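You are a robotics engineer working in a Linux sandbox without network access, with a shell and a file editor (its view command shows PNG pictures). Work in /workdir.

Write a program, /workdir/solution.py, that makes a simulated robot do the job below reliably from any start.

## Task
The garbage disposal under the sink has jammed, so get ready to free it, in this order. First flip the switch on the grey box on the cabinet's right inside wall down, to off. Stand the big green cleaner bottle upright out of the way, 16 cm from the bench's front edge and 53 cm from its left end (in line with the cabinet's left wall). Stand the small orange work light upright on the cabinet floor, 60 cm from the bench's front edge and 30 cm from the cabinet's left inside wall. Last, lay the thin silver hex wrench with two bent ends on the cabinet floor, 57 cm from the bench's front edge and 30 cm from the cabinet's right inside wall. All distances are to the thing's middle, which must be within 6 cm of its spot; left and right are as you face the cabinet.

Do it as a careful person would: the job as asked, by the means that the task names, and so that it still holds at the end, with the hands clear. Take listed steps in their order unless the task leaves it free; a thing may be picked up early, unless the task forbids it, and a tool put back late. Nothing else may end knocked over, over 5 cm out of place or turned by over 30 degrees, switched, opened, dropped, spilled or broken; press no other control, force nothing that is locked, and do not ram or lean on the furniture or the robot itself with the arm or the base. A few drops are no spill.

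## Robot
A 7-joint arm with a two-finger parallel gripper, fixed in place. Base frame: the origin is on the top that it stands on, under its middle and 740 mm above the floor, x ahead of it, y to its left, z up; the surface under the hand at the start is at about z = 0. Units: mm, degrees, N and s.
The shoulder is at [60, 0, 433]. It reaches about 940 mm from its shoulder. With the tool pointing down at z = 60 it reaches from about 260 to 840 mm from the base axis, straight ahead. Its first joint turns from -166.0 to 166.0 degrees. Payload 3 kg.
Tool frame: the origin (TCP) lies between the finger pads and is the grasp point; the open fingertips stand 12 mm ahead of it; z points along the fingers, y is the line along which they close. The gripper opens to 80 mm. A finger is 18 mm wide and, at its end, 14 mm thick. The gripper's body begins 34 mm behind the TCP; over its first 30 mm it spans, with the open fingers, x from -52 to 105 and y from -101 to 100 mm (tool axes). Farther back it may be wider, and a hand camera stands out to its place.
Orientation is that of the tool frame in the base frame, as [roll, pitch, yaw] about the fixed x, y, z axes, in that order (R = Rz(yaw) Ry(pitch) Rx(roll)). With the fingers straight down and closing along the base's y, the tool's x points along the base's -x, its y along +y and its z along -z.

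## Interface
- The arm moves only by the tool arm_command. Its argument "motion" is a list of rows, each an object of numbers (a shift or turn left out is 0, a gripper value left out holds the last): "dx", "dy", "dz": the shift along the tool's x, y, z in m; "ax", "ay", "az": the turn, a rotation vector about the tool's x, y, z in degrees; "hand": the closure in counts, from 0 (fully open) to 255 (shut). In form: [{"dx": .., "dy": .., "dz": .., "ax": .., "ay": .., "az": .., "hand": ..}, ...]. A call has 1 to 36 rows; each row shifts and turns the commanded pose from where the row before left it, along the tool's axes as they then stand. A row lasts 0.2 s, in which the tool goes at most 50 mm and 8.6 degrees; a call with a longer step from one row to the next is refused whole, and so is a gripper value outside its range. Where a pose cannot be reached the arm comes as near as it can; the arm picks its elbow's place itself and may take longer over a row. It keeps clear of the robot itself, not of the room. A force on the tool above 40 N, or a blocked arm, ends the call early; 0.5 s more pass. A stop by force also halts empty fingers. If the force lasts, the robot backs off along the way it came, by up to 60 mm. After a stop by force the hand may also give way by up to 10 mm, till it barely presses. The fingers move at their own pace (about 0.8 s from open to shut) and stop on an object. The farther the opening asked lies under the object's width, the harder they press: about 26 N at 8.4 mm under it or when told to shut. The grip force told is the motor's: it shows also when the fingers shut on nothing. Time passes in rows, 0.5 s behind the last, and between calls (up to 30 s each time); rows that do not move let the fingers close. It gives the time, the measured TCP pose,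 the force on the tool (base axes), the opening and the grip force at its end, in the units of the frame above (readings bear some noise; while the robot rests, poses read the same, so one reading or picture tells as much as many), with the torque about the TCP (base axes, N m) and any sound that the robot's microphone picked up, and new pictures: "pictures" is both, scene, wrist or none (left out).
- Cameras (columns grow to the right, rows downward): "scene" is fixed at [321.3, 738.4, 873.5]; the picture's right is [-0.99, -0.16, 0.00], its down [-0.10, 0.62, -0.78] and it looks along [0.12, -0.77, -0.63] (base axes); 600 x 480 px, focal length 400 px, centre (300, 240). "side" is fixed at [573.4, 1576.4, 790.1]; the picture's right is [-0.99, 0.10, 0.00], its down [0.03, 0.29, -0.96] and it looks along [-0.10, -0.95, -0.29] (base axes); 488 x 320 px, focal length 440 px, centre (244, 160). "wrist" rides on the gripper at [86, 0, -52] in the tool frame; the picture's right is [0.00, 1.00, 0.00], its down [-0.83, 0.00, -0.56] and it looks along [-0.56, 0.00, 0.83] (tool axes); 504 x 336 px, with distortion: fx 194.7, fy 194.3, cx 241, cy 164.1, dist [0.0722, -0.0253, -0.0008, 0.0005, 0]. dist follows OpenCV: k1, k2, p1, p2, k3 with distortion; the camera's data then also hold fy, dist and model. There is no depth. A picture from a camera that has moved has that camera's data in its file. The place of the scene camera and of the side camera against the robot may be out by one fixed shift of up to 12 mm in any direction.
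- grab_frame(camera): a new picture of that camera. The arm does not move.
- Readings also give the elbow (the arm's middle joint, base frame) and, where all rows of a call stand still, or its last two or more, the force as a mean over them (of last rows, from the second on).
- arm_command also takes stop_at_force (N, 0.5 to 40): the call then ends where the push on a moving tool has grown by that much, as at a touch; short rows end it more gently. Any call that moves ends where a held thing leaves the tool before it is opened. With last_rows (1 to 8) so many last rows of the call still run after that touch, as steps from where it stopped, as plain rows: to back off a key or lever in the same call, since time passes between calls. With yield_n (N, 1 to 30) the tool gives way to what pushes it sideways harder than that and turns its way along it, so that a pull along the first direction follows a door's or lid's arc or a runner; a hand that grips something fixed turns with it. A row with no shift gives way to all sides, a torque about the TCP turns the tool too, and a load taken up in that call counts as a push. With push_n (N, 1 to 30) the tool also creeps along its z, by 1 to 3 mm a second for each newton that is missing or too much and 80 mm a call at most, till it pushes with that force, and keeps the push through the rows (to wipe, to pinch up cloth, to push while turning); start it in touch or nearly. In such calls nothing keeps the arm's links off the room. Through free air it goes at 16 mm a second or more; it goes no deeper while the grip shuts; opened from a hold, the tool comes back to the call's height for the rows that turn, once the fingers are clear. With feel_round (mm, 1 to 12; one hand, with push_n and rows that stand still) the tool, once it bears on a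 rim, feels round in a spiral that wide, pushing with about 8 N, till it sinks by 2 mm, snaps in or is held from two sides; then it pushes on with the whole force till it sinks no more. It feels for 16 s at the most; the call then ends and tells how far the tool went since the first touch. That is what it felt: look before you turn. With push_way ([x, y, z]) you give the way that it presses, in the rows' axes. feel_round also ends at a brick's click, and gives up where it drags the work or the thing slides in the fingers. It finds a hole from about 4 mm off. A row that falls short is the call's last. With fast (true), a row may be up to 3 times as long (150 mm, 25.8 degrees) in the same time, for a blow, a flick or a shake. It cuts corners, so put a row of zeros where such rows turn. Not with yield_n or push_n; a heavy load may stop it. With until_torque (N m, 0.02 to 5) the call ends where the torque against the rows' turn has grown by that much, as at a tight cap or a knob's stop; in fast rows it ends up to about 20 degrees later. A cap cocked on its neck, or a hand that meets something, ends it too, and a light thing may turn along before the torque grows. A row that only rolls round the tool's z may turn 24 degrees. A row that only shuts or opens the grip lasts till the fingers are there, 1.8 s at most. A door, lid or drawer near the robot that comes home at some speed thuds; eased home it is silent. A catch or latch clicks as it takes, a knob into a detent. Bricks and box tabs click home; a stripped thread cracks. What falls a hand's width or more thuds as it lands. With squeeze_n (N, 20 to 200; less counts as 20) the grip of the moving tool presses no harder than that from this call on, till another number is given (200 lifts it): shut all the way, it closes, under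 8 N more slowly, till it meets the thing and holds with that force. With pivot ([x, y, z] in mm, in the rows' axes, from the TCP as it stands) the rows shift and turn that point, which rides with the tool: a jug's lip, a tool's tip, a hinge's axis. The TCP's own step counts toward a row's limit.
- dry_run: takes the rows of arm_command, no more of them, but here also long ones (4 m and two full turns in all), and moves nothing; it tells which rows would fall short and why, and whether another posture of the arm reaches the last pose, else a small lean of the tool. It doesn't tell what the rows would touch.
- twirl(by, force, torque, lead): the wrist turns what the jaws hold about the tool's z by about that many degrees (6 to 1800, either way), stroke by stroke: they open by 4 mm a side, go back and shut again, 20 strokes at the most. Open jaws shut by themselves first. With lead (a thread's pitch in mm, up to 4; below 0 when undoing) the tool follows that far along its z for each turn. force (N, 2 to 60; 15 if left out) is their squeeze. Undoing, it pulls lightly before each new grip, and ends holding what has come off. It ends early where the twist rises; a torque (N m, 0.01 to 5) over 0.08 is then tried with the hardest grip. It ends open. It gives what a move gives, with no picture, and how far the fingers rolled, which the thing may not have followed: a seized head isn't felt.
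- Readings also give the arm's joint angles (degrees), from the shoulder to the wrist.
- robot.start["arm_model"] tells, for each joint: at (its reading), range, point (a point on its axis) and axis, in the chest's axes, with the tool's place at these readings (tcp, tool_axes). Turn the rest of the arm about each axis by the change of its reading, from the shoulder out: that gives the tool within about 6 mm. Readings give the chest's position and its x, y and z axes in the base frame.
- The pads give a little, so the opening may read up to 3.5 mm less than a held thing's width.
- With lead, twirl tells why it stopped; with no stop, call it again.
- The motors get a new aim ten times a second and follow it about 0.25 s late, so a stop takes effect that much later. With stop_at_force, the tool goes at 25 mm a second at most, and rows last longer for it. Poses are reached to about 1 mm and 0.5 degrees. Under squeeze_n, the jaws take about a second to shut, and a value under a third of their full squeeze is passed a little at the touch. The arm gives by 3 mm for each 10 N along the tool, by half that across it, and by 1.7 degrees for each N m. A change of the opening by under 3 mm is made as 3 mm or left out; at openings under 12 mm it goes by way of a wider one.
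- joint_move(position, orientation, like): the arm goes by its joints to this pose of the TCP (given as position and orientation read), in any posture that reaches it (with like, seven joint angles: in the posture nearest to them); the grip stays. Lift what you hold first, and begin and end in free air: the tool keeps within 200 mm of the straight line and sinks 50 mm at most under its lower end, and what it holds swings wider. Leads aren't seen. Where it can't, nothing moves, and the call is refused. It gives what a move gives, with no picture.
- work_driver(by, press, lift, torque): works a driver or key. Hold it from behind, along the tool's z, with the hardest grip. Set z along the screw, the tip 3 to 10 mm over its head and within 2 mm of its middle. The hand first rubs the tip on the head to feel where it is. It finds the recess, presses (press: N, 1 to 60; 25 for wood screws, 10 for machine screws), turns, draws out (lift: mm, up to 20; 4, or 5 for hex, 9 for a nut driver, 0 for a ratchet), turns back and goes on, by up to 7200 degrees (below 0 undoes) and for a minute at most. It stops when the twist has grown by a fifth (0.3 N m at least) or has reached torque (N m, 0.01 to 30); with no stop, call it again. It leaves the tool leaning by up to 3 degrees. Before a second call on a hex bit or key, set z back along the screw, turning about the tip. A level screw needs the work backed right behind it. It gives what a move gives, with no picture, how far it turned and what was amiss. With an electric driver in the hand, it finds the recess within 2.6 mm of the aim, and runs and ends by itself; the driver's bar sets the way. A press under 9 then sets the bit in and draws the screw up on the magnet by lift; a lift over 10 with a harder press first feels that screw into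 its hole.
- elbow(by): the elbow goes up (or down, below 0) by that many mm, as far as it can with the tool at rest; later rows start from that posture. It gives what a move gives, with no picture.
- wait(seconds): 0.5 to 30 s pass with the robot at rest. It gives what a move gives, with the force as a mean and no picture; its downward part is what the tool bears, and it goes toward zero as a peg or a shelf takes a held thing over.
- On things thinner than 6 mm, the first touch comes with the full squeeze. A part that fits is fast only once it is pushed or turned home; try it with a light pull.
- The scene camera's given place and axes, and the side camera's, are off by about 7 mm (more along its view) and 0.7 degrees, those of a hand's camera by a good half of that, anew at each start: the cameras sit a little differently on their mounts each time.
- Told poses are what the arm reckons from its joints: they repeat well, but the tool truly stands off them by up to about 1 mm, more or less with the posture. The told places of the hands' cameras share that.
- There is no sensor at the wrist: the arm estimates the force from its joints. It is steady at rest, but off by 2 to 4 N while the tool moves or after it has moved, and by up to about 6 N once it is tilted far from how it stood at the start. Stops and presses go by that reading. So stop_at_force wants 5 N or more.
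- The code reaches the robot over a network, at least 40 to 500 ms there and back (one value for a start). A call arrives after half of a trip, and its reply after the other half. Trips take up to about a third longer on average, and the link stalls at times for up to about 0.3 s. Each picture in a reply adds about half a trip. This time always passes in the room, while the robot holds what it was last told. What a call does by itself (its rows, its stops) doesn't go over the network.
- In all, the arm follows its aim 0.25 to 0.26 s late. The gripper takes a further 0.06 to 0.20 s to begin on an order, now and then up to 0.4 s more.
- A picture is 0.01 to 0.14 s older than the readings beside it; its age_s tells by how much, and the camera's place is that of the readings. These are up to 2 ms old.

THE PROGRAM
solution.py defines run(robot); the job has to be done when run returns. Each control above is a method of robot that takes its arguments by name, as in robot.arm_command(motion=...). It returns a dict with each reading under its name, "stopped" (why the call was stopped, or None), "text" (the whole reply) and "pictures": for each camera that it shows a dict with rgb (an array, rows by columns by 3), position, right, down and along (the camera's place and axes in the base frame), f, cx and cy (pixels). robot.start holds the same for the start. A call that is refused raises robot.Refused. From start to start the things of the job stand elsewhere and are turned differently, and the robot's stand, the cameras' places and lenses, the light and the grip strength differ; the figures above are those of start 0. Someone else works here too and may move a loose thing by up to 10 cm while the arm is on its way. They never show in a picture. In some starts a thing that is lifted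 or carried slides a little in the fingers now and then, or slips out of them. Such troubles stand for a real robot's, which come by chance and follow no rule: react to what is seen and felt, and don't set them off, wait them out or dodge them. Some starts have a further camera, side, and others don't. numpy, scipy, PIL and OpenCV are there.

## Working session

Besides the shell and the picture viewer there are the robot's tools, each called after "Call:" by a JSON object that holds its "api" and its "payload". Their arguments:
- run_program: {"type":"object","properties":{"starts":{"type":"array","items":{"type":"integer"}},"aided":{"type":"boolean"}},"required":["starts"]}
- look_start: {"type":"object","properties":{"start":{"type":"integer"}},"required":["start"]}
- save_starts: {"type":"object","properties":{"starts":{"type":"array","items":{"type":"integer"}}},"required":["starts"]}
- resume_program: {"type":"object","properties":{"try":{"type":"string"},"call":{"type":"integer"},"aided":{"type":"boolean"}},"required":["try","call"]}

Start 0 reads:
clock: 0.0
position: [551.4, 147.8, 497.3]
orientation: [180.0, 0.0, -179.9]
ft_force: [0.0, 0.0, 0.0]
ft_torque: [0.0, 0.0, 0.0]
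gripper_width: 80.1
grasp_force: 0.0
joint angles: [10.7, -8.3, 5.7, 118.2, 0.9, 70.1, 16.0]
elbow: [93.9, 15.0, 757.9]
chest position: [-0.1, 0.1, 433.1]
chest axes: [[1.0, 0.0, 0.0], [0.0, 1.0, 0.0], [0.0, 0.0, 1.0]]
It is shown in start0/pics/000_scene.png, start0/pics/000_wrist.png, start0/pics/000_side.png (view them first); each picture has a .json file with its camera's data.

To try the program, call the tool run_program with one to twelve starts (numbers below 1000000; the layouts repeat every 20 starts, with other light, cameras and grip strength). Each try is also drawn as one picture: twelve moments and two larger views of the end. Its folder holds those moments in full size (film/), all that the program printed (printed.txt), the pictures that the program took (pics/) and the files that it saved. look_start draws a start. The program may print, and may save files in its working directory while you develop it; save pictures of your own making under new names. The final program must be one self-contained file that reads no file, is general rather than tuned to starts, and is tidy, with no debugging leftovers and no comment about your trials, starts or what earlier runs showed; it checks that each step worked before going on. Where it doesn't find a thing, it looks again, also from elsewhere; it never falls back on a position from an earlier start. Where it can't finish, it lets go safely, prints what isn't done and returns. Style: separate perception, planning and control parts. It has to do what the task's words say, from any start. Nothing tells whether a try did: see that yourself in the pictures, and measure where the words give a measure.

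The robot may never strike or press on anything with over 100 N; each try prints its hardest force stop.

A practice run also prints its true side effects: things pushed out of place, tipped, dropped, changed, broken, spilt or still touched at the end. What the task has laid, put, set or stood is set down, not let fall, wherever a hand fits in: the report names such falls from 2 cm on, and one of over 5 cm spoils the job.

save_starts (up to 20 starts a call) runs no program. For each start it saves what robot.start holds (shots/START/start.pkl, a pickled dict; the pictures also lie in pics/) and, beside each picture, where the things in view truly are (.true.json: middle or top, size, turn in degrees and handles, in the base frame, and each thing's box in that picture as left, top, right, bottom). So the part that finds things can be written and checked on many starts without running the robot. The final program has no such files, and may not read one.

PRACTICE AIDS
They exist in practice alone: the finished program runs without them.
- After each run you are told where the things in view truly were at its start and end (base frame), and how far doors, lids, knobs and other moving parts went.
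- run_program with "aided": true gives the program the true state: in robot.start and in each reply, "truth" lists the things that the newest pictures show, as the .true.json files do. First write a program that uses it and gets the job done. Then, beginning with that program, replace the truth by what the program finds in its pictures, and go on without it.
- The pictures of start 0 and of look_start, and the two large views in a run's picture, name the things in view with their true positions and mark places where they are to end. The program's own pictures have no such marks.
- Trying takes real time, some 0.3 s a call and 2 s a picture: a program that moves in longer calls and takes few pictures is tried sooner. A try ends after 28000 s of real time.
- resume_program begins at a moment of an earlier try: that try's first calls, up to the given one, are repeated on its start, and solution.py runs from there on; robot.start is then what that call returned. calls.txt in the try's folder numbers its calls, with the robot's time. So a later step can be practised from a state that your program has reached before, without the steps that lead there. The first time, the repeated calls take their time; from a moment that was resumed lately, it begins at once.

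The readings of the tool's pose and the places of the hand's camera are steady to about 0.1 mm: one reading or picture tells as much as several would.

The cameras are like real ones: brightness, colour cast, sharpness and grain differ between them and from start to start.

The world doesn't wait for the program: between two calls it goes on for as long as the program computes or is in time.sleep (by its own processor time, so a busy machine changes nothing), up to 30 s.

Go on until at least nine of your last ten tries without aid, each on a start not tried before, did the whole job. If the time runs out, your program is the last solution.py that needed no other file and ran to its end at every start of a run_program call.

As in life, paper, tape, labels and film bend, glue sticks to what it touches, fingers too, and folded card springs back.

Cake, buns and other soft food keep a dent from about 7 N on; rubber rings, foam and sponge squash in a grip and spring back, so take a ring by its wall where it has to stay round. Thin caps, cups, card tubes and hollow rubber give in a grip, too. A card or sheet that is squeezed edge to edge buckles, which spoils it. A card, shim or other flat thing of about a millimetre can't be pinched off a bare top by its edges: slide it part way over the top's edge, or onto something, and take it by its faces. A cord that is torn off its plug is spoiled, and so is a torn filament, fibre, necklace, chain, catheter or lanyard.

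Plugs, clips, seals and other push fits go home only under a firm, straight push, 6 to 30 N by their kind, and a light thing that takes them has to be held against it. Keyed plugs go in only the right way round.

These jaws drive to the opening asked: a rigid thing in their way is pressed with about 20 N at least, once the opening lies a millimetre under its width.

```bash
cd /workdir; ls -laR . | head -50; cat start0/pics/*.json
```

```text
.:
total 16
drwxr-xr-x  4 agent agent 4096 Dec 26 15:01 .
drwxr-xr-x 22 root  root  4096 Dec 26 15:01 ..
drwxr-xr-x  2 agent agent 4096 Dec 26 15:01 pics
drwxr-xr-x  3 agent agent 4096 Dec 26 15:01 start0

./pics:
total 8
drwxr-xr-x 2 agent agent 4096 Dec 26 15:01 .
drwxr-xr-x 4 agent agent 4096 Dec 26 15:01 ..

./start0:
total 12
drwxr-xr-x 3 agent agent 4096 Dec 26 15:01 .
drwxr-xr-x 4 agent agent 4096 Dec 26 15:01 ..
drwxr-xr-x 2 agent agent 4096 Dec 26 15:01 pics

./start0/pics:
total 892
drwxr-xr-x 2 agent agent   4096 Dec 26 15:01 .
drwxr-xr-x 3 agent agent   4096 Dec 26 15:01 ..
-rw-r--r-- 1 agent agent    195 Jan  1  1970 000_scene.json
-rw-r--r-- 1 agent agent 434956 Jan  1  1970 000_scene.png
-rw-r--r-- 1 agent agent    195 Jan  1  1970 000_side.json
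-rw-r--r-- 1 agent agent 238962 Jan  1  1970 000_side.png
-rw-r--r-- 1 agent agent    271 Jan  1  1970 000_wrist.json
-rw-r--r-- 1 agent agent 211304 Jan  1  1970 000_wrist.png
{"position": [321.3, 738.4, 873.5], "right": [-0.9878, -0.156, 0.0], "down": [-0.0986, 0.6242, -0.7751], "along": [0.1209, -0.7656, -0.6319], "f": 400.0, "cx": 300.0, "cy": 240.0, "age_s": 0.021}{"position": [573.4, 1576.4, 790.1], "right": [-0.9948, 0.102, 0.0], "down": [0.0299, 0.2916, -0.9561], "along": [-0.0976, -0.9511, -0.2932], "f": 439.6, "cx": 244.0, "cy": 160.0, "age_s": 0.052}{"position": [464.5, 148.2, 549.4], "right": [-0.0018, 1.0, 0.0011], "down": [0.8273, 0.0008, 0.5618], "along": [0.5618, 0.0019, -0.8273], "f": 194.7, "cx": 241.0, "cy": 164.1, "fy": 194.3, "dist": [0.0722, -0.0253, -0.0008, 0.0005, 0], "model": "radial", "age_s": 0.052}
```

View /workdir/start0/pics/000_scene.png

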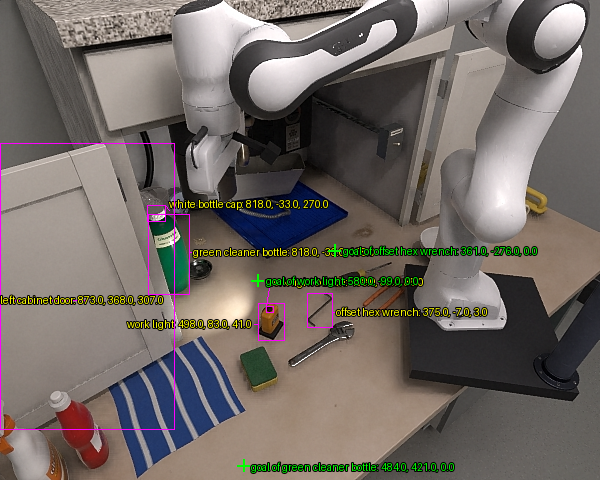

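View /workdir/start0/pics/000_wrist.png

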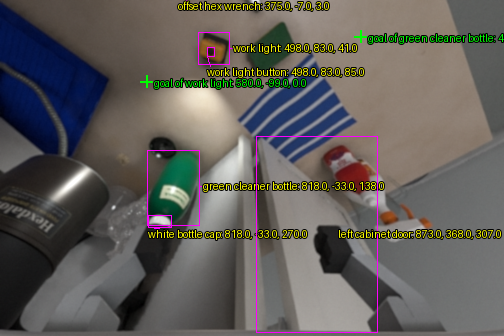

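View /workdir/start0/pics/000_side.png

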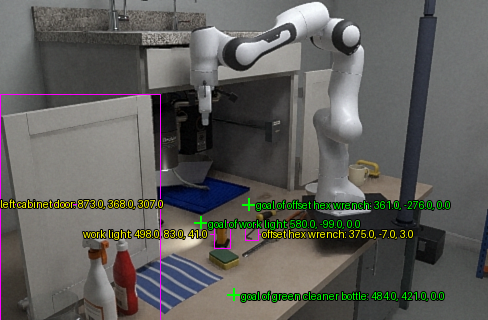

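Call:
{"api": "save_starts", "payload": {"starts": [0,1,2,3,4,5,6,7,8,9,10,11,12,13,14,15,16,17,18,19]}}

```text
shots/0: start.pkl, pics/000_scene.true.json, pics/000_wrist.true.json, pics/000_side.true.json
shots/1: start.pkl, pics/000_scene.true.json, pics/000_wrist.true.json, pics/000_side.true.json
shots/2: start.pkl, pics/000_scene.true.json, pics/000_wrist.true.json, pics/000_side.true.json
shots/3: start.pkl, pics/000_scene.true.json, pics/000_wrist.true.json, pics/000_side.true.json
shots/4: start.pkl, pics/000_scene.true.json, pics/000_wrist.true.json, pics/000_side.true.json
shots/5: start.pkl, pics/000_scene.true.json, pics/000_wrist.true.json, pics/000_side.true.json
shots/6: start.pkl, pics/000_scene.true.json, pics/000_wrist.true.json, pics/000_side.true.json
shots/7: start.pkl, pics/000_scene.true.json, pics/000_wrist.true.json, pics/000_side.true.json
shots/8: start.pkl, pics/000_scene.true.json, pics/000_wrist.true.json, pics/000_side.true.json
shots/9: start.pkl, pics/000_scene.true.json, pics/000_wrist.true.json, pics/000_side.true.json
shots/10: start.pkl, pics/000_scene.true.json, pics/000_wrist.true.json, pics/000_side.true.json
shots/11: start.pkl, pics/000_scene.true.json, pics/000_wrist.true.json, pics/000_side.true.json
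shots/12: start.pkl, pics/000_scene.true.json, pics/000_wrist.true.json, pics/000_side.true.json
shots/13: start.pkl, pics/000_scene.true.json, pics/000_wrist.true.json, pics/000_side.true.json
shots/14: start.pkl, pics/000_scene.true.json, pics/000_wrist.true.json, pics/000_side.true.json
shots/15: start.pkl, pics/000_scene.true.json, pics/000_wrist.true.json, pics/000_side.true.json
shots/16: start.pkl, pics/000_scene.true.json, pics/000_wrist.true.json, pics/000_side.true.json
shots/17: start.pkl, pics/000_scene.true.json, pics/000_wrist.true.json, pics/000_side.true.json
shots/18: start.pkl, pics/000_scene.true.json, pics/000_wrist.true.json, pics/000_side.true.json
shots/19: start.pkl, pics/000_scene.true.json, pics/000_wrist.true.json, pics/000_side.true.json
```

```bash
cd /workdir; ls -R shots | head -40; nproc; free -g; python3 -c "import cv2, scipy, numpy; print(cv2.__version__, scipy.__version__, numpy.__version__)"; pip list 2>/dev/null
```

```text
shots:
0
1
10
11
12
13
14
15
16
17
18
19
2
3
4
5
6
7
8
9

shots/0:
pics
start.pkl

shots/0/pics:
000_scene.json
000_scene.png
000_scene.true.json
000_side.json
000_side.png
000_side.true.json
000_wrist.json
000_wrist.png
000_wrist.true.json

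shots/1:
pics
start.pkl
2
               total        used        free      shared  buff/cache   available
Mem:               3           0           3           0           0           3
Swap:              0           0           0
4.12.0 1.16.1 2.3.5
```

```bash
cd /workdir; python3 - <<'E'
import pickle, json, numpy as np
s=pickle.load(open('shots/0/start.pkl','rb'))
for k,v in s.items():
    if k=='pictures':
        for c,p in v.items(): print(c,{a:(b if a!='rgb' else b.shape) for a,b in p.items()})
    else: print(k,':',v)
for c in ['scene','wrist','side']:
    print(c, open(f'shots/0/pics/000_{c}.true.json').read())
E
which gcc g++ cc; python3 --version; python3 -c "import matplotlib; print(matplotlib.__version__)"; python3 -c "import torch"; python3 -c "import sklearn"; python3 -c "import numba"
```

```text
stopped : None
text : clock: 0.0
position: [551.4, 147.8, 497.3]
orientation: [180.0, 0.0, -179.9]
ft_force: [0.0, 0.0, 0.0]
ft_torque: [0.0, 0.0, 0.0]
gripper_width: 80.1
grasp_force: 0.0
joint angles: [10.7, -8.3, 5.7, 118.2, 0.9, 70.1, 16.0]
elbow: [93.9, 15.0, 757.9]
chest position: [-0.1, 0.1, 433.1]
chest axes: [[1.0, 0.0, 0.0], [0.0, 1.0, 0.0], [0.0, 0.0, 1.0]]
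clock : 0.0
position : [551.4, 147.8, 497.3]
orientation : [180.0, 0.0, -179.9]
ft_force : [0.0, 0.0, 0.0]
ft_torque : [0.0, 0.0, 0.0]
gripper_width : 80.1
grasp_force : 0.0
joint angles : [10.7, -8.3, 5.7, 118.2, 0.9, 70.1, 16.0]
elbow : [93.9, 15.0, 757.9]
chest position : [-0.1, 0.1, 433.1]
chest axes : [[1.0, 0.0, 0.0], [0.0, 1.0, 0.0], [0.0, 0.0, 1.0]]
scene {'position': array([321.3, 738.4, 873.5]), 'right': array([-0.9878, -0.156 ,  0.    ]), 'down': array([-0.0986,  0.6242, -0.7751]), 'along': array([ 0.1209, -0.7656, -0.6319]), 'f': 400.0, 'cx': 300.0, 'cy': 240.0, 'age_s': 0.021, 'rgb': (480, 600, 3)}
wrist {'position': array([464.5, 148.2, 549.4]), 'right': array([-0.0018,  1.    ,  0.0011]), 'down': array([8.273e-01, 8.000e-04, 5.618e-01]), 'along': array([ 0.5618,  0.0019, -0.8273]), 'f': 194.7, 'cx': 241.0, 'cy': 164.1, 'fy': 194.3, 'dist': array([ 0.0722, -0.0253, -0.0008,  0.0005,  0.    ]), 'model': 'radial', 'age_s': 0.052, 'rgb': (336, 504, 3)}
side {'position': array([ 573.4, 1576.4,  790.1]), 'right': array([-0.9948,  0.102 ,  0.    ]), 'down': array([ 0.0299,  0.2916, -0.9561]), 'along': array([-0.0976, -0.9511, -0.2932]), 'f': 439.6, 'cx': 244.0, 'cy': 160.0, 'age_s': 0.052, 'rgb': (320, 488, 3)}
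arm_model : {'at': [10.7, -8.29, 5.7, 118.17, 0.88, 70.11, 15.99], 'range': [[-164.0, 164.0], [-99.0, 99.0], [-164.0, 164.0], [6.0, 174.0], [-164.0, 164.0], [-33.0, 179.0], [-209.0, 119.0]], 'point': [[60.0, 0.0, 0.0], [60.0, 0.0, 0.0], [15.2, -8.5, 312.7], [93.5, 14.7, 324.6], [467.1, 123.5, 271.3], [467.1, 123.5, 271.3], [551.7, 147.8, 164.2]], 'axis': [[0.0, 0.0, 1.0], [-0.1857, 0.9826, 0.0], [-0.1417, -0.0268, 0.9896], [-0.2815, 0.9595, -0.0143], [0.9035, 0.26, -0.3407], [-0.2765, 0.961, 0.0001], [-0.0005, 0.0, -1.0]], 'slides': [False, False, False, False, False, False, False], 'tcp': [551.6, 147.8, 64.2], 'tool_axes': [[-1.0, -0.0011, 0.0005], [-0.0011, 1.0, 0.0], [-0.0005, 0.0, -1.0]]}
scene {"time_s": 0.0, "things": [{"name": "green cleaner bottle", "centre": [818.0, -33.0, 138.0], "size": [104.0, 104.0, 276.0], "yaw": 97.0, "tilt": 0, "foot_top_z": [0.0, 276.0], "box": [148, 214, 189, 294]}, {"name": "bench front strip", "top": [145.0, 138.0, 0.0], "size": [1800.0, 240.0], "yaw": -135.0}, {"name": "work light", "centre": [498.0, 83.0, 41.0], "size": [60.0, 50.0, 82.0], "yaw": -107.0, "tilt": 0, "foot_top_z": [0.0, 82.0], "box": [258, 303, 284, 340]}, {"name": "sink cabinet floor", "top": [410.0, -269.0, 0.0], "size": [560.0, 110.0], "yaw": -135.0}, {"name": "offset hex wrench", "centre": [375.0, -7.0, 3.0], "size": [117.0, 56.0, 6.0], "yaw": -123.0, "tilt": 0, "foot_top_z": [0.0, 6.0], "box": [307, 293, 332, 327]}, {"name": "white bottle cap", "centre": [818.0, -33.0, 270.0], "size": [43.0, 43.0, 20.0], "yaw": 97.0, "tilt": 0, "foot_top_z": [260.0, 280.0], "box": [147, 205, 165, 221]}, {"name": "work light button", "centre": [498.0, 83.0, 85.0], "handles": [[498.0, 83.0, 87.0]], "moves": "slides", "axis": [0.0, 0.0, -1.0], "now": -0.0, "shut_open": [0.0, 3.0], "box":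 [266, 306, 273, 312]}, {"name": "left cabinet door", "centre": [873.0, 368.0, 307.0], "handles": [[1032.0, 486.0, 295.0]], "moves": "turns", "axis": [0.0, 0.0, -1.0], "pivot": [729.0, 192.0, 0.0], "now": 177.0, "shut_open": [0.0, 178.0], "box": [0, 143, 174, 429]}]}
wrist {"time_s": 0.0, "things": [{"name": "green cleaner bottle", "centre": [818.0, -33.0, 138.0], "size": [104.0, 104.0, 276.0], "yaw": 97.0, "tilt": 0, "foot_top_z": [0.0, 276.0], "box": [147, 150, 199, 225]}, {"name": "bench front strip", "top": [145.0, 138.0, 0.0], "size": [1800.0, 240.0], "yaw": -135.0}, {"name": "work light", "centre": [498.0, 83.0, 41.0], "size": [60.0, 50.0, 82.0], "yaw": -107.0, "tilt": 0, "foot_top_z": [0.0, 82.0], "box": [198, 32, 229, 64]}, {"name": "sink cabinet floor", "top": [410.0, -269.0, 0.0], "size": [560.0, 110.0], "yaw": -135.0}, {"name": "offset hex wrench", "centre": [375.0, -7.0, 3.0], "size": [117.0, 56.0, 6.0], "yaw": -123.0, "tilt": 0, "foot_top_z": [0.0, 6.0], "box": [178, -13, 195, -4]}, {"name": "white bottle cap", "centre": [818.0, -33.0, 270.0], "size": [43.0, 43.0, 20.0], "yaw": 97.0, "tilt": 0, "foot_top_z": [260.0, 280.0], "box": [148, 215, 171, 227]}, {"name": "work light button", "centre": [498.0, 83.0, 85.0], "handles": [[498.0, 83.0, 87.0]], "moves": "slides", "axis": [0.0, 0.0, -1.0], "now": -0.0, "shut_open": [0.0, 3.0], "box": [207, 47, 214, 56]}, {"name": "left cabinet door", "centre": [873.0, 368.0, 307.0], "handles": [[1032.0, 486.0, 295.0]], "moves": "turns", "axis": [0.0, 0.0, -1.0], "pivot": [729.0, 192.0, 0.0], "now": 177.0, "shut_open": [0.0, 178.0], "box": [256, 136, 377, 332]}]}
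side {"time_s": 0.0, "things": [{"name": "green cleaner bottle", "centre": [818.0, -33.0, 138.0], "size": [104.0, 104.0, 276.0], "yaw": 97.0, "tilt": 0, "foot_top_z": [0.0, 276.0]}, {"name": "bench front strip", "top": [145.0, 138.0, 0.0], "size": [1800.0, 240.0], "yaw": -135.0}, {"name": "work light", "centre": [498.0, 83.0, 41.0], "size": [60.0, 50.0, 82.0], "yaw": -107.0, "tilt": 0, "foot_top_z": [0.0, 82.0], "box": [214, 222, 230, 248]}, {"name": "sink cabinet floor", "top": [410.0, -269.0, 0.0], "size": [560.0, 110.0], "yaw": -135.0}, {"name": "offset hex wrench", "centre": [375.0, -7.0, 3.0], "size": [117.0, 56.0, 6.0], "yaw": -123.0, "tilt": 0, "foot_top_z": [0.0, 6.0], "box": [245, 224, 258, 240]}, {"name": "white bottle cap", "centre": [818.0, -33.0, 270.0], "size": [43.0, 43.0, 20.0], "yaw": 97.0, "tilt": 0, "foot_top_z": [260.0, 280.0]}, {"name": "work light button", "centre": [498.0, 83.0, 85.0], "handles": [[498.0, 83.0, 87.0]], "moves": "slides", "axis": [0.0, 0.0, -1.0], "now": -0.0, "shut_open": [0.0, 3.0]}, {"name": "left cabinet door", "centre": [873.0, 368.0, 307.0], "handles": [[1032.0, 486.0, 295.0]], "moves": "turns", "axis": [0.0, 0.0, -1.0], "pivot": [729.0, 192.0, 0.0], "now": 177.0, "shut_open": [0.0, 178.0], "box": [0, 94, 160, 320]}]}
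Python 3.13.15which: no gcc in (/usr/local/sbin:/usr/local/bin:/usr/sbin:/usr/bin:/sbin:/bin)
which: no g++ in (/usr/local/sbin:/usr/local/bin:/usr/sbin:/usr/bin:/sbin:/bin)
which: no cc in (/usr/local/sbin:/usr/local/bin:/usr/sbin:/usr/bin:/sbin:/bin)
Traceback (most recent call last):
  File "<string>", line 1, in <module>
    import matplotlib; print(matplotlib.__version__)
    ^^^^^^^^^^^^^^^^^
ModuleNotFoundError: No module named 'matplotlib'
Traceback (most recent call last):
  File "<string>", line 1, in <module>
    import torch
ModuleNotFoundError: No module named 'torch'
Traceback (most recent call last):
  File "<string>", line 1, in <module>
    import sklearn
ModuleNotFoundError: No module named 'sklearn'
Traceback (most recent call last):
  File "<string>", line 1, in <module>
    import numba
ModuleNotFoundError: No module named 'numba'
```

```bash
cd /workdir; mkdir -p dev viz; python3 - <<'E'
import pickle, json, numpy as np, cv2
for i in range(20):
    s=pickle.load(open(f'shots/{i}/start.pkl','rb'))
    print('---',i,s['position'],s['orientation'],s['joint angles'],s['chest position'], list(s['pictures']))
    for c,p in s['pictures'].items(): print('   ',c,p['position'],p['along'],p['f'],p['cx'],p['cy'],p['rgb'].shape)
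    th={}
    for c in ['scene','wrist','side']:
        for t in json.load(open(f'shots/{i}/pics/000_{c}.true.json'))['things']:
            th[t['name']]=t
    for n,t in th.items():
        print('     ',n,{k:v for k,v in t.items() if k not in('name','box','foot_top_z','tilt','moves','shut_open')})
E
```

```text
--- 0 [551.4, 147.8, 497.3] [180.0, 0.0, -179.9] [10.7, -8.3, 5.7, 118.2, 0.9, 70.1, 16.0] [-0.1, 0.1, 433.1] ['scene', 'wrist', 'side']
    scene [321.3 738.4 873.5] [ 0.1209 -0.7656 -0.6319] 400.0 300.0 240.0 (480, 600, 3)
    wrist [464.5 148.2 549.4] [ 0.5618  0.0019 -0.8273] 194.7 241.0 164.1 (336, 504, 3)
    side [ 573.4 1576.4  790.1] [-0.0976 -0.9511 -0.2932] 439.6 244.0 160.0 (320, 488, 3)
      green cleaner bottle {'centre': [818.0, -33.0, 138.0], 'size': [104.0, 104.0, 276.0], 'yaw': 97.0}
      bench front strip {'top': [145.0, 138.0, 0.0], 'size': [1800.0, 240.0], 'yaw': -135.0}
      work light {'centre': [498.0, 83.0, 41.0], 'size': [60.0, 50.0, 82.0], 'yaw': -107.0}
      sink cabinet floor {'top': [410.0, -269.0, 0.0], 'size': [560.0, 110.0], 'yaw': -135.0}
      offset hex wrench {'centre': [375.0, -7.0, 3.0], 'size': [117.0, 56.0, 6.0], 'yaw': -123.0}
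      white bottle cap {'centre': [818.0, -33.0, 270.0], 'size': [43.0, 43.0, 20.0], 'yaw': 97.0}
      work light button {'centre': [498.0, 83.0, 85.0], 'handles': [[498.0, 83.0, 87.0]], 'axis': [0.0, 0.0, -1.0], 'now': -0.0}
      left cabinet door {'centre': [873.0, 368.0, 307.0], 'handles': [[1032.0, 486.0, 295.0]], 'axis': [0.0, 0.0, -1.0], 'pivot': [729.0, 192.0, 0.0], 'now': 177.0}
--- 1 [662.8, -109.3, 679.5] [-180.0, 0.0, -180.0] [-12.1, 17.6, 2.6, 57.8, -0.8, 104.7, -9.9] [-0.0, -0.1, 432.9] ['scene', 'wrist', 'side']
    scene [  79.7  -66.5 1321.9] [ 0.0516  0.1182 -0.9917] 424.2 300.0 240.0 (480, 600, 3)
    wrist [ 576.9 -109.5  731.5] [ 5.627e-01  5.000e-04 -8.267e-01] 194.7 241.0 164.1 (336, 504, 3)
    side [-248.3  967.1  597.2] [ 0.4993 -0.7868 -0.3629] 325.1 244.0 160.0 (320, 488, 3)
      disposal switch {'centre': [467.0, -239.0, 306.0], 'handles': [[461.0, -239.0, 309.0]], 'axis': [0.0, 1.0, 0.0], 'pivot': [480.0, -239.0, 300.0], 'now': 25.0}
      green cleaner bottle {'centre': [602.0, 505.0, 138.0], 'size': [104.0, 104.0, 276.0], 'yaw': 142.0}
      bench front strip {'top': [5.0, 150.0, 0.0], 'size': [1800.0, 240.0], 'yaw': -90.0}
      work light {'centre': [280.0, 366.0, 41.0], 'size': [60.0, 50.0, 82.0], 'yaw': -3.0}
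      sink cabinet floor {'top': [480.0, 50.0, 0.0], 'size': [560.0, 110.0], 'yaw': -90.0}
      offset hex wrench {'centre': [279.0, 228.0, 3.0], 'size': [117.0, 56.0, 6.0], 'yaw': -2.0}
      tank temperature dial {'centre': [843.0, -102.0, 313.0], 'handles': [[838.0, -102.0, 313.0]], 'axis': [1.0, 0.0, 0.0], 'pivot': [848.0, -102.0, 313.0], 'now': 0.0}
--- 2 [407.0, 48.1, 489.7] [-180.0, -0.1, -179.9] [17.1, -38.2, -7.7, 145.2, -4.9, 72.9, 12.4] [-0.0, -0.1, 432.9] ['scene', 'wrist', 'side']
    scene [-11.  661.  878.3] [ 0.3567 -0.6944 -0.625 ] 447.4 300.0 240.0 (480, 600, 3)
    wrist [320.1  48.7 541.9] [ 0.5601  0.001  -0.8285] 194.7 241.0 164.1 (336, 504, 3)
    side [ 665.4 1133.   642.2] [-0.2746 -0.9176 -0.2874] 439.6 244.0 160.0 (320, 488, 3)
      green cleaner bottle {'centre': [783.0, -68.0, 138.0], 'size': [104.0, 104.0, 276.0], 'yaw': 97.0}
      bench front strip {'top': [110.0, 103.0, 0.0], 'size': [1800.0, 240.0], 'yaw': -135.0}
      work light {'centre': [561.0, 117.0, 41.0], 'size': [60.0, 50.0, 82.0], 'yaw': 132.0}
      sink cabinet floor {'top': [375.0, -304.0, 0.0], 'size': [560.0, 110.0], 'yaw': -135.0}
      offset hex wrench {'centre': [369.0, -18.0, 3.0], 'size': [117.0, 56.0, 6.0], 'yaw': -129.0}
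      work light button {'centre': [561.0, 117.0, 85.0], 'handles': [[561.0, 117.0, 87.0]], 'axis': [0.0, 0.0, -1.0], 'now': -0.0}
      white bottle cap {'centre': [783.0, -68.0, 270.0], 'size': [43.0, 43.0, 20.0], 'yaw': 97.0}
--- 3 [670.3, -46.6, 679.3] [180.0, 0.0, -180.0] [-0.8, 17.4, -4.9, 58.1, 1.5, 104.6, -5.1] [-0.0, -0.1, 433.2] ['scene', 'wrist', 'side']
    scene [ -52.4   51.  1299.2] [ 0.3006 -0.0127 -0.9537] 444.0 300.0 240.0 (480, 600, 3)
    wrist [583.1 -46.5 731.2] [ 5.607e-01 -3.000e-04 -8.280e-01] 194.7 241.0 164.1 (336, 504, 3)
    side [-355.5  872.9  487.8] [ 0.6478 -0.7186 -0.2529] 389.0 244.0 160.0 (320, 488, 3)
      green cleaner bottle {'centre': [602.0, 455.0, 138.0], 'size': [104.0, 104.0, 276.0], 'yaw': 142.0}
      work light {'centre': [327.0, 365.0, 41.0], 'size': [60.0, 50.0, 82.0], 'yaw': -167.0}
      sink cabinet floor {'top': [480.0, 0.0, 0.0], 'size': [560.0, 110.0], 'yaw': -90.0}
      offset hex wrench {'centre': [281.0, 236.0, 3.0], 'size': [117.0, 56.0, 6.0], 'yaw': 97.0}
      tank temperature dial {'centre': [843.0, -152.0, 313.0], 'handles': [[838.0, -152.0, 313.0]], 'axis': [1.0, 0.0, 0.0], 'pivot': [848.0, -152.0, 313.0], 'now': 0.0}
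--- 4 [664.2, -98.0, 679.6] [-180.0, 0.0, 179.9] [-11.7, 17.5, 3.4, 57.9, -1.1, 104.7, -8.6] [0.0, -0.1, 432.8] ['scene', 'wrist', 'side']
    scene [-253.   779.6  880.5] [ 0.499  -0.5902 -0.6346] 453.7 300.0 240.0 (480, 600, 3)
    wrist [576.8 -98.1 731.5] [ 0.562  -0.001  -0.8272] 194.7 241.0 164.1 (336, 504, 3)
    side [ -210.3 -1547.8   810.4] [ 0.2049  0.9299 -0.3054] 439.6 244.0 160.0 (320, 488, 3)
      green cleaner bottle {'centre': [602.0, 455.0, 138.0], 'size': [104.0, 104.0, 276.0], 'yaw': 142.0}
      work light {'centre': [256.0, 277.0, 41.0], 'size': [60.0, 50.0, 82.0], 'yaw': 54.0}
      sink cabinet floor {'top': [480.0, 0.0, 0.0], 'size': [560.0, 110.0], 'yaw': -90.0}
      offset hex wrench {'centre': [270.0, 160.0, 3.0], 'size': [117.0, 56.0, 6.0], 'yaw': -78.0}
      instant hot tap lever {'centre': [933.0, -122.0, 806.0], 'handles': [[895.0, -124.0, 812.0]], 'axis': [0.0, -1.0, 0.0], 'pivot': [950.0, -113.0, 805.0], 'now': -0.0}
      tank temperature dial {'centre': [843.0, -152.0, 313.0], 'handles': [[838.0, -152.0, 313.0]], 'axis': [1.0, 0.0, 0.0], 'pivot': [848.0, -152.0, 313.0], 'now': 0.0}
      tap lever {'centre': [927.0, 208.0, 834.0], 'handles': [[927.0, 203.0, 900.0]], 'axis': [0.0, -1.0, 0.0], 'pivot': [927.0, 222.0, 815.0], 'now': 0.0}
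--- 5 [449.6, 43.1, 497.4] [180.0, 0.0, 179.9] [5.0, -30.0, 1.1, 138.5, 0.6, 71.5, 5.8] [-0.1, 0.2, 432.9] ['scene', 'wrist', 'side']
    scene [ -35.2  -94.4 1267.4] [ 0.1652  0.0145 -0.9862] 445.6 300.0 240.0 (480, 600, 3)
    wrist [364.   43.6 549.3] [ 5.609e-01 -8.000e-04 -8.279e-01] 194.7 241.0 164.1 (336, 504, 3)
    side [153.9 848.2 552.3] [ 0.1212 -0.9467 -0.2986] 358.7 244.0 160.0 (320, 488, 3)
      disposal switch {'centre': [126.0, -535.0, 306.0], 'handles': [[122.0, -530.0, 309.0]], 'axis': [0.71, 0.71, 0.0], 'pivot': [135.0, -544.0, 300.0], 'now': 25.0}
      green cleaner bottle {'centre': [747.0, -104.0, 138.0], 'size': [104.0, 104.0, 276.0], 'yaw': 97.0}
      work light {'centre': [472.0, 17.0, 41.0], 'size': [60.0, 50.0, 82.0], 'yaw': -150.0}
      sink cabinet floor {'top': [339.0, -339.0, 0.0], 'size': [560.0, 110.0], 'yaw': -135.0}
      offset hex wrench {'centre': [378.0, -5.0, 3.0], 'size': [117.0, 56.0, 6.0], 'yaw': -45.0}
      white bottle cap {'centre': [747.0, -104.0, 270.0], 'size': [43.0, 43.0, 20.0], 'yaw': 97.0}
      work light button {'centre': [472.0, 17.0, 85.0], 'handles': [[472.0, 17.0, 87.0]], 'axis': [0.0, 0.0, -1.0], 'now': -0.0}
--- 6 [323.3, -92.2, 527.7] [180.0, 0.0, -179.9] [-12.0, -52.5, -5.1, 148.1, -4.0, 84.3, -14.8] [0.0, -0.0, 433.0] ['scene', 'wrist', 'side']
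    scene [ 222.5  168.1 1261.1] [ 0.0153 -0.2334 -0.9723] 333.3 300.0 240.0 (480, 600, 3)
    wrist [237.3 -92.  579.2] [ 0.5639  0.     -0.8258] 194.7 241.0 164.1 (336, 504, 3)
    side [437.3 824.4 563.1] [-0.16   -0.9288 -0.3342] 329.7 244.0 160.0 (320, 488, 3)
      green cleaner bottle {'centre': [747.0, -104.0, 138.0], 'size': [104.0, 104.0, 276.0], 'yaw': 97.0}
      work light {'centre': [518.0, 63.0, 41.0], 'size': [60.0, 50.0, 82.0], 'yaw': -88.0}
      sink cabinet floor {'top': [339.0, -339.0, 0.0], 'size': [560.0, 110.0], 'yaw': -135.0}
      offset hex wrench {'centre': [348.0, -44.0, 3.0], 'size': [117.0, 56.0, 6.0], 'yaw': -157.0}
--- 7 [310.4, 443.9, 547.7] [-180.0, 0.0, 180.0] [56.7, -9.5, 3.6, 112.2, 0.6, 77.4, 60.1] [0.0, 0.1, 432.8] ['scene', 'wrist', 'side']
    scene [-415.5  700.5  785. ] [ 0.728  -0.4242 -0.5386] 447.6 300.0 240.0 (480, 600, 3)
    wrist [223.8 444.6 599.2] [ 0.563  -0.0013 -0.8265] 194.7 241.0 164.1 (336, 504, 3)
    side [-358.5 1320.9  548.4] [ 0.4863 -0.8474 -0.2129] 439.6 244.0 160.0 (320, 488, 3)
      green cleaner bottle {'centre': [602.0, 555.0, 138.0], 'size': [104.0, 104.0, 276.0], 'yaw': 142.0}
      bench front strip {'top': [5.0, 200.0, 0.0], 'size': [1800.0, 240.0], 'yaw': -90.0}
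      work light {'centre': [304.0, 479.0, 41.0], 'size': [60.0, 50.0, 82.0], 'yaw': -163.0}
      sink cabinet floor {'top': [480.0, 100.0, 0.0], 'size': [560.0, 110.0], 'yaw': -90.0}
      offset hex wrench {'centre': [270.0, 260.0, 3.0], 'size': [117.0, 56.0, 6.0], 'yaw': -78.0}
      white bottle cap {'centre': [602.0, 555.0, 270.0], 'size': [43.0, 43.0, 20.0], 'yaw': 142.0}
--- 8 [442.8, 80.6, 497.2] [-179.9, 0.0, -179.9] [10.2, -30.1, 1.4, 138.6, 0.7, 71.6, 11.1] [0.1, 0.1, 433.0] ['scene', 'wrist', 'side']
    scene [ -45.2  -84.  1244.6] [ 0.2562  0.0297 -0.9662] 396.3 300.0 240.0 (480, 600, 3)
    wrist [356.5  79.7 549.2] [ 5.622e-01  2.000e-04 -8.271e-01] 194.7 241.0 164.1 (336, 504, 3)
    side [ 578.7 1180.6  571.7] [-0.1879 -0.9555 -0.2275] 439.6 244.0 160.0 (320, 488, 3)
      green cleaner bottle {'centre': [783.0, -69.0, 138.0], 'size': [104.0, 104.0, 276.0], 'yaw': 97.0}
      bench front strip {'top': [110.0, 103.0, 0.0], 'size': [1800.0, 240.0], 'yaw': -135.0}
      work light {'centre': [520.0, 40.0, 41.0], 'size': [60.0, 50.0, 82.0], 'yaw': 4.0}
      sink cabinet floor {'top': [375.0, -304.0, 0.0], 'size': [560.0, 110.0], 'yaw': -135.0}
      offset hex wrench {'centre': [390.0, 1.0, 3.0], 'size': [117.0, 56.0, 6.0], 'yaw': 153.0}
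      work light button {'centre': [520.0, 40.0, 85.0], 'handles': [[520.0, 40.0, 87.0]], 'axis': [0.0, 0.0, -1.0], 'now': -0.0}
      white bottle cap {'centre': [783.0, -69.0, 270.0], 'size': [43.0, 43.0, 20.0], 'yaw': 97.0}
--- 9 [322.1, -95.4, 546.5] [-180.0, 0.0, -180.0] [-11.8, -52.0, -5.4, 145.0, -4.2, 86.9, -14.9] [-0.0, 0.3, 432.9] ['scene', 'wrist', 'side']
    scene [-440.7  532.   903. ] [ 0.6718 -0.2814 -0.6852] 471.2 300.0 240.0 (480, 600, 3)
    wrist [236.6 -95.2 598.6] [ 5.617e-01  5.000e-04 -8.273e-01] 194.7 241.0 164.1 (336, 504, 3)
    side [-154.6 1389.1  546.5] [ 0.2384 -0.9463 -0.2186] 439.6 244.0 160.0 (320, 488, 3)
      disposal switch {'centre': [467.0, -239.0, 306.0], 'handles': [[461.0, -239.0, 309.0]], 'axis': [0.0, 1.0, 0.0], 'pivot': [480.0, -239.0, 300.0], 'now': 25.0}
      green cleaner bottle {'centre': [602.0, 505.0, 138.0], 'size': [104.0, 104.0, 276.0], 'yaw': 142.0}
      bench front strip {'top': [5.0, 150.0, 0.0], 'size': [1800.0, 240.0], 'yaw': -90.0}
      work light {'centre': [276.0, 272.0, 41.0], 'size': [60.0, 50.0, 82.0], 'yaw': 136.0}
      sink cabinet floor {'top': [480.0, 50.0, 0.0], 'size': [560.0, 110.0], 'yaw': -90.0}
      offset hex wrench {'centre': [285.0, 167.0, 3.0], 'size': [117.0, 56.0, 6.0], 'yaw': 176.0}
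--- 10 [325.5, 83.3, 530.6] [180.0, 0.0, 180.0] [9.1, -52.7, 5.7, 147.7, 4.6, 84.9, 12.1] [0.0, -0.0, 432.9] ['scene', 'wrist', 'side']
    scene [-132.8  242.6 1207.2] [ 0.2874 -0.1601 -0.9443] 352.7 300.0 240.0 (480, 600, 3)
    wrist [239.4  83.1 582.4] [ 0.5647 -0.0022 -0.8253] 194.7 241.0 164.1 (336, 504, 3)
    side [-389.5  819.3  582.7] [ 0.6896 -0.6337 -0.3507] 326.4 244.0 160.0 (320, 488, 3)
      disposal switch {'centre': [467.0, -239.0, 306.0], 'handles': [[461.0, -239.0, 309.0]], 'axis': [0.0, 1.0, 0.0], 'pivot': [480.0, -239.0, 300.0], 'now': 25.0}
      green cleaner bottle {'centre': [602.0, 505.0, 138.0], 'size': [104.0, 104.0, 276.0], 'yaw': 142.0}
      bench front strip {'top': [5.0, 150.0, 0.0], 'size': [1800.0, 240.0], 'yaw': -90.0}
      work light {'centre': [309.0, 460.0, 41.0], 'size': [60.0, 50.0, 82.0], 'yaw': 46.0}
      sink cabinet floor {'top': [480.0, 50.0, 0.0], 'size': [560.0, 110.0], 'yaw': -90.0}
      offset hex wrench {'centre': [280.0, 216.0, 3.0], 'size': [117.0, 56.0, 6.0], 'yaw': 73.0}
--- 11 [445.2, 73.9, 497.1] [180.0, 0.0, -180.0] [7.5, -30.0, 2.8, 138.5, 1.5, 71.5, 9.5] [-0.0, 0.2, 432.9] ['scene', 'wrist', 'side']
    scene [  24.7  -87.3 1267.1] [ 0.1064  0.0327 -0.9938] 413.4 300.0 240.0 (480, 600, 3)
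    wrist [358.1  73.3 549.2] [ 0.5625 -0.0016 -0.8268] 194.7 241.0 164.1 (336, 504, 3)
    side [181.1 817.8 697.3] [ 0.2096 -0.8704 -0.4456] 319.4 244.0 160.0 (320, 488, 3)
      disposal switch {'centre': [161.0, -499.0, 306.0], 'handles': [[157.0, -495.0, 309.0]], 'axis': [0.71, 0.71, 0.0], 'pivot': [170.0, -508.0, 300.0], 'now': 25.0}
      green cleaner bottle {'centre': [783.0, -69.0, 138.0], 'size': [104.0, 104.0, 276.0], 'yaw': 97.0}
      work light {'centre': [430.0, 47.0, 41.0], 'size': [60.0, 50.0, 82.0], 'yaw': 139.0}
      sink cabinet floor {'top': [375.0, -304.0, 0.0], 'size': [560.0, 110.0], 'yaw': -135.0}
      offset hex wrench {'centre': [360.0, -33.0, 3.0], 'size': [117.0, 56.0, 6.0], 'yaw': 68.0}
      work light button {'centre': [430.0, 47.0, 85.0], 'handles': [[430.0, 47.0, 87.0]], 'axis': [0.0, 0.0, -1.0], 'now': -0.0}
      white bottle cap {'centre': [783.0, -69.0, 270.0], 'size': [43.0, 43.0, 20.0], 'yaw': 97.0}
--- 12 [450.5, 32.3, 496.8] [-180.0, -0.1, 180.0] [0.5, -30.0, 3.6, 138.5, 1.9, 71.6, 3.0] [-0.2, -0.2, 433.0] ['scene', 'wrist', 'side']
    scene [  63.2  -29.1 1289.1] [ 0.1302 -0.0736 -0.9888] 443.5 300.0 240.0 (480, 600, 3)
    wrist [363.3  32.2 549.2] [ 5.608e-01  2.000e-04 -8.279e-01] 194.7 241.0 164.1 (336, 504, 3)
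    side [285.6 840.4 610.2] [ 0.0934 -0.9272 -0.3627] 335.0 244.0 160.0 (320, 488, 3)
      disposal switch {'centre': [126.0, -535.0, 306.0], 'handles': [[122.0, -530.0, 309.0]], 'axis': [0.71, 0.71, 0.0], 'pivot': [135.0, -544.0, 300.0], 'now': 25.0}
      green cleaner bottle {'centre': [747.0, -104.0, 138.0], 'size': [104.0, 104.0, 276.0], 'yaw': 97.0}
      work light {'centre': [492.0, 33.0, 41.0], 'size': [60.0, 50.0, 82.0], 'yaw': -131.0}
      sink cabinet floor {'top': [339.0, -339.0, 0.0], 'size': [560.0, 110.0], 'yaw': -135.0}
      offset hex wrench {'centre': [288.0, -85.0, 3.0], 'size': [117.0, 56.0, 6.0], 'yaw': 40.0}
      white bottle cap {'centre': [747.0, -104.0, 270.0], 'size': [43.0, 43.0, 20.0], 'yaw': 97.0}
      work light button {'centre': [492.0, 33.0, 85.0], 'handles': [[492.0, 33.0, 87.0]], 'axis': [0.0, 0.0, -1.0], 'now': -0.0}
--- 13 [322.6, -94.1, 522.6] [-179.7, -0.1, -179.9] [-12.5, -52.6, -4.9, 148.9, -4.3, 83.7, -15.1] [-0.0, 0.0, 432.9] ['scene', 'wrist', 'side']
    scene [ -72.1  303.7 1552.9] [ 0.16   -0.2756 -0.9479] 581.0 300.0 240.0 (480, 600, 3)
    wrist [236.5 -93.2 574.9] [ 0.5609 -0.0037 -0.8279] 194.7 241.0 164.1 (336, 504, 3)
    side [202.4 871.9 472.8] [ 0.1817 -0.9609 -0.209 ] 395.8 244.0 160.0 (320, 488, 3)
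      green cleaner bottle {'centre': [747.0, -104.0, 138.0], 'size': [104.0, 104.0, 276.0], 'yaw': 97.0}
      work light {'centre': [455.0, 18.0, 41.0], 'size': [60.0, 50.0, 82.0], 'yaw': -53.0}
      sink cabinet floor {'top': [339.0, -339.0, 0.0], 'size': [560.0, 110.0], 'yaw': -135.0}
      offset hex wrench {'centre': [330.0, -30.0, 3.0], 'size': [117.0, 56.0, 6.0], 'yaw': -143.0}
--- 14 [333.6, -38.2, 504.4] [180.0, 0.0, 180.0] [-1.5, -53.4, -4.7, 152.0, -3.8, 81.4, -3.8] [0.1, 0.1, 432.9] ['scene', 'wrist', 'side']
    scene [ -64.5  -75.  1260.8] [ 0.2001 -0.0027 -0.9798] 433.6 300.0 240.0 (480, 600, 3)
    wrist [246.9 -37.5 556.3] [ 0.562  -0.0014 -0.8271] 194.7 241.0 164.1 (336, 504, 3)
    side [ 237.6 1216.9  541.6] [ 0.1076 -0.9764 -0.1873] 439.6 244.0 160.0 (320, 488, 3)
      disposal switch {'centre': [126.0, -535.0, 306.0], 'handles': [[122.0, -530.0, 309.0]], 'axis': [0.71, 0.71, 0.0], 'pivot': [135.0, -544.0, 300.0], 'now': 25.0}
      green cleaner bottle {'centre': [747.0, -104.0, 138.0], 'size': [104.0, 104.0, 276.0], 'yaw': 97.0}
      work light {'centre': [483.0, 33.0, 41.0], 'size': [60.0, 50.0, 82.0], 'yaw': 8.0}
      sink cabinet floor {'top': [339.0, -339.0, 0.0], 'size': [560.0, 110.0], 'yaw': -135.0}
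      offset hex wrench {'centre': [299.0, -64.0, 3.0], 'size': [117.0, 56.0, 6.0], 'yaw': -150.0}
--- 15 [321.8, 96.0, 543.4] [-180.0, 0.0, -180.0] [11.3, -52.2, 5.9, 145.5, 4.7, 86.5, 14.6] [0.2, 0.1, 433.0] ['scene', 'wrist', 'side']
    scene [-133.4   98.6 1229.6] [ 0.2855 -0.0586 -0.9566] 424.6 300.0 240.0 (480, 600, 3)
    wrist [236.1  96.2 595.4] [ 5.620e-01  1.000e-04 -8.271e-01] 194.7 241.0 164.1 (336, 504, 3)
    side [-354.8  811.2  628.5] [ 0.633  -0.6675 -0.3921] 318.3 244.0 160.0 (320, 488, 3)
      disposal switch {'centre': [467.0, -289.0, 306.0], 'handles': [[461.0, -289.0, 309.0]], 'axis': [0.0, 1.0, 0.0], 'pivot': [480.0, -289.0, 300.0], 'now': 25.0}
      green cleaner bottle {'centre': [602.0, 455.0, 138.0], 'size': [104.0, 104.0, 276.0], 'yaw': 142.0}
      work light {'centre': [344.0, 431.0, 41.0], 'size': [60.0, 50.0, 82.0], 'yaw': 25.0}
      sink cabinet floor {'top': [480.0, 0.0, 0.0], 'size': [560.0, 110.0], 'yaw': -90.0}
      offset hex wrench {'centre': [277.0, 178.0, 3.0], 'size': [117.0, 56.0, 6.0], 'yaw': -121.0}
--- 16 [329.6, -63.6, 469.3] [-179.9, -0.1, 179.9] [4.2, -54.8, -13.9, 156.7, -11.6, 77.6, -1.3] [0.1, 0.0, 433.0] ['scene', 'wrist', 'side']
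    scene [ 8.0000e-01 -6.8800e+01  1.2646e+03] [ 0.2169  0.1615 -0.9627] 429.3 300.0 240.0 (480, 600, 3)
    wrist [243.7 -62.8 521.3] [ 5.607e-01 -3.000e-04 -8.279e-01] 194.7 241.0 164.1 (336, 504, 3)
    side [-290.9  897.1  540.8] [ 0.5641 -0.7669 -0.3061] 342.9 244.0 160.0 (320, 488, 3)
      disposal switch {'centre': [467.0, -289.0, 306.0], 'handles': [[461.0, -289.0, 309.0]], 'axis': [0.0, 1.0, 0.0], 'pivot': [480.0, -289.0, 300.0], 'now': 25.0}
      green cleaner bottle {'centre': [602.0, 455.0, 138.0], 'size': [104.0, 104.0, 276.0], 'yaw': 142.0}
      work light {'centre': [324.0, 353.0, 41.0], 'size': [60.0, 50.0, 82.0], 'yaw': -140.0}
      sink cabinet floor {'top': [480.0, 0.0, 0.0], 'size': [560.0, 110.0], 'yaw': -90.0}
      offset hex wrench {'centre': [290.0, 181.0, 3.0], 'size': [117.0, 56.0, 6.0], 'yaw': 89.0}
--- 17 [389.0, 131.1, 526.8] [-180.0, 0.0, 180.0] [25.8, -37.5, -3.2, 139.6, -2.0, 77.9, 23.7] [-0.0, 0.0, 433.0] ['scene', 'wrist', 'side']
    scene [  30.9   36.1 1270.9] [ 0.0931 -0.1148 -0.989 ] 432.9 300.0 240.0 (480, 600, 3)
    wrist [303.  131.7 578.7] [ 0.5633 -0.0013 -0.8262] 194.7 241.0 164.1 (336, 504, 3)
    side [ 528.  1125.8  732.9] [-0.1674 -0.9219 -0.3494] 439.6 244.0 160.0 (320, 488, 3)
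      disposal switch {'centre': [126.0, -535.0, 306.0], 'handles': [[122.0, -530.0, 309.0]], 'axis': [0.71, 0.71, 0.0], 'pivot': [135.0, -544.0, 300.0], 'now': 25.0}
      green cleaner bottle {'centre': [747.0, -104.0, 138.0], 'size': [104.0, 104.0, 276.0], 'yaw': 97.0}
      work light {'centre': [511.0, 64.0, 41.0], 'size': [60.0, 50.0, 82.0], 'yaw': 107.0}
      sink cabinet floor {'top': [339.0, -339.0, 0.0], 'size': [560.0, 110.0], 'yaw': -135.0}
      offset hex wrench {'centre': [352.0, -44.0, 3.0], 'size': [117.0, 56.0, 6.0], 'yaw': 122.0}
--- 18 [328.4, -72.3, 470.1] [180.0, 0.2, -179.9] [-8.0, -53.4, -5.7, 156.9, -4.7, 76.2, -10.4] [-0.1, -0.0, 433.1] ['scene', 'wrist', 'side']
    scene [-1.181e+02  5.000e-01  1.233e+03] [ 0.4304  0.0606 -0.9006] 414.8 300.0 240.0 (480, 600, 3)
    wrist [242.3 -72.9 521.9] [ 5.641e-01 -5.000e-04 -8.257e-01] 194.7 241.0 164.1 (336, 504, 3)
    side [-305.7  900.8  462.4] [ 0.5878 -0.778  -0.2218] 376.4 244.0 160.0 (320, 488, 3)
      disposal switch {'centre': [467.0, -289.0, 306.0], 'handles': [[461.0, -289.0, 309.0]], 'axis': [0.0, 1.0, 0.0], 'pivot': [480.0, -289.0, 300.0], 'now': 25.0}
      green cleaner bottle {'centre': [602.0, 455.0, 138.0], 'size': [104.0, 104.0, 276.0], 'yaw': 142.0}
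      bench front strip {'top': [5.0, 100.0, 0.0], 'size': [1800.0, 240.0], 'yaw': -90.0}
      work light {'centre': [323.0, 424.0, 41.0], 'size': [60.0, 50.0, 82.0], 'yaw': -73.0}
      sink cabinet floor {'top': [480.0, 0.0, 0.0], 'size': [560.0, 110.0], 'yaw': -90.0}
      offset hex wrench {'centre': [284.0, 163.0, 3.0], 'size': [117.0, 56.0, 6.0], 'yaw': -49.0}
--- 19 [339.3, 16.6, 496.7] [-180.0, 0.0, -180.0] [-1.4, -52.6, 3.6, 152.7, 3.0, 79.9, 0.3] [-0.1, 0.1, 433.0] ['scene', 'wrist', 'side']
    scene [-155.9  -86.6 1231.5] [ 0.3554  0.0073 -0.9347] 433.5 300.0 240.0 (480, 600, 3)
    wrist [253.4  17.4 549. ] [ 0.5609  0.0011 -0.8279] 194.7 241.0 164.1 (336, 504, 3)
    side [423.1 824.8 621.7] [-0.1301 -0.9133 -0.3859] 319.3 244.0 160.0 (320, 488, 3)
      disposal switch {'centre': [126.0, -535.0, 306.0], 'handles': [[122.0, -530.0, 309.0]], 'axis': [0.71, 0.71, 0.0], 'pivot': [135.0, -544.0, 300.0], 'now': 25.0}
      green cleaner bottle {'centre': [747.0, -104.0, 138.0], 'size': [104.0, 104.0, 276.0], 'yaw': 97.0}
      work light {'centre': [425.0, -30.0, 41.0], 'size': [60.0, 50.0, 82.0], 'yaw': -51.0}
      sink cabinet floor {'top': [339.0, -339.0, 0.0], 'size': [560.0, 110.0], 'yaw': -135.0}
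      offset hex wrench {'centre': [304.0, -78.0, 3.0], 'size': [117.0, 56.0, 6.0], 'yaw': -123.0}
      work light button {'centre': [425.0, -30.0, 85.0], 'handles': [[425.0, -30.0, 87.0]], 'axis': [0.0, 0.0, -1.0], 'now': -0.0}
```

```bash
cd /workdir; python3 - <<'E'
import pickle, json, numpy as np, cv2
for g in range(0,20,6):
    ims=[]
    for i in range(g,g+6):
        if i<20:
            im=cv2.imread(f'shots/{i}/pics/000_scene.png'); im=cv2.resize(im,(600,480))
            cv2.putText(im,str(i),(5,25),0,0.9,(0,255,255),2)
        else: im=np.zeros((480,600,3),np.uint8)
        ims.append(im)
    cv2.imwrite(f'viz/scenes_{g}.png',np.vstack([np.hstack(ims[:3]),np.hstack(ims[3:])]))
im=cv2.imread('shots/0/pics/000_scene.png'); cv2.imwrite('viz/s0.png',cv2.resize(im,None,fx=2.5,fy=2.5,interpolation=cv2.INTER_CUBIC))
E
```

```text
(no output)
```

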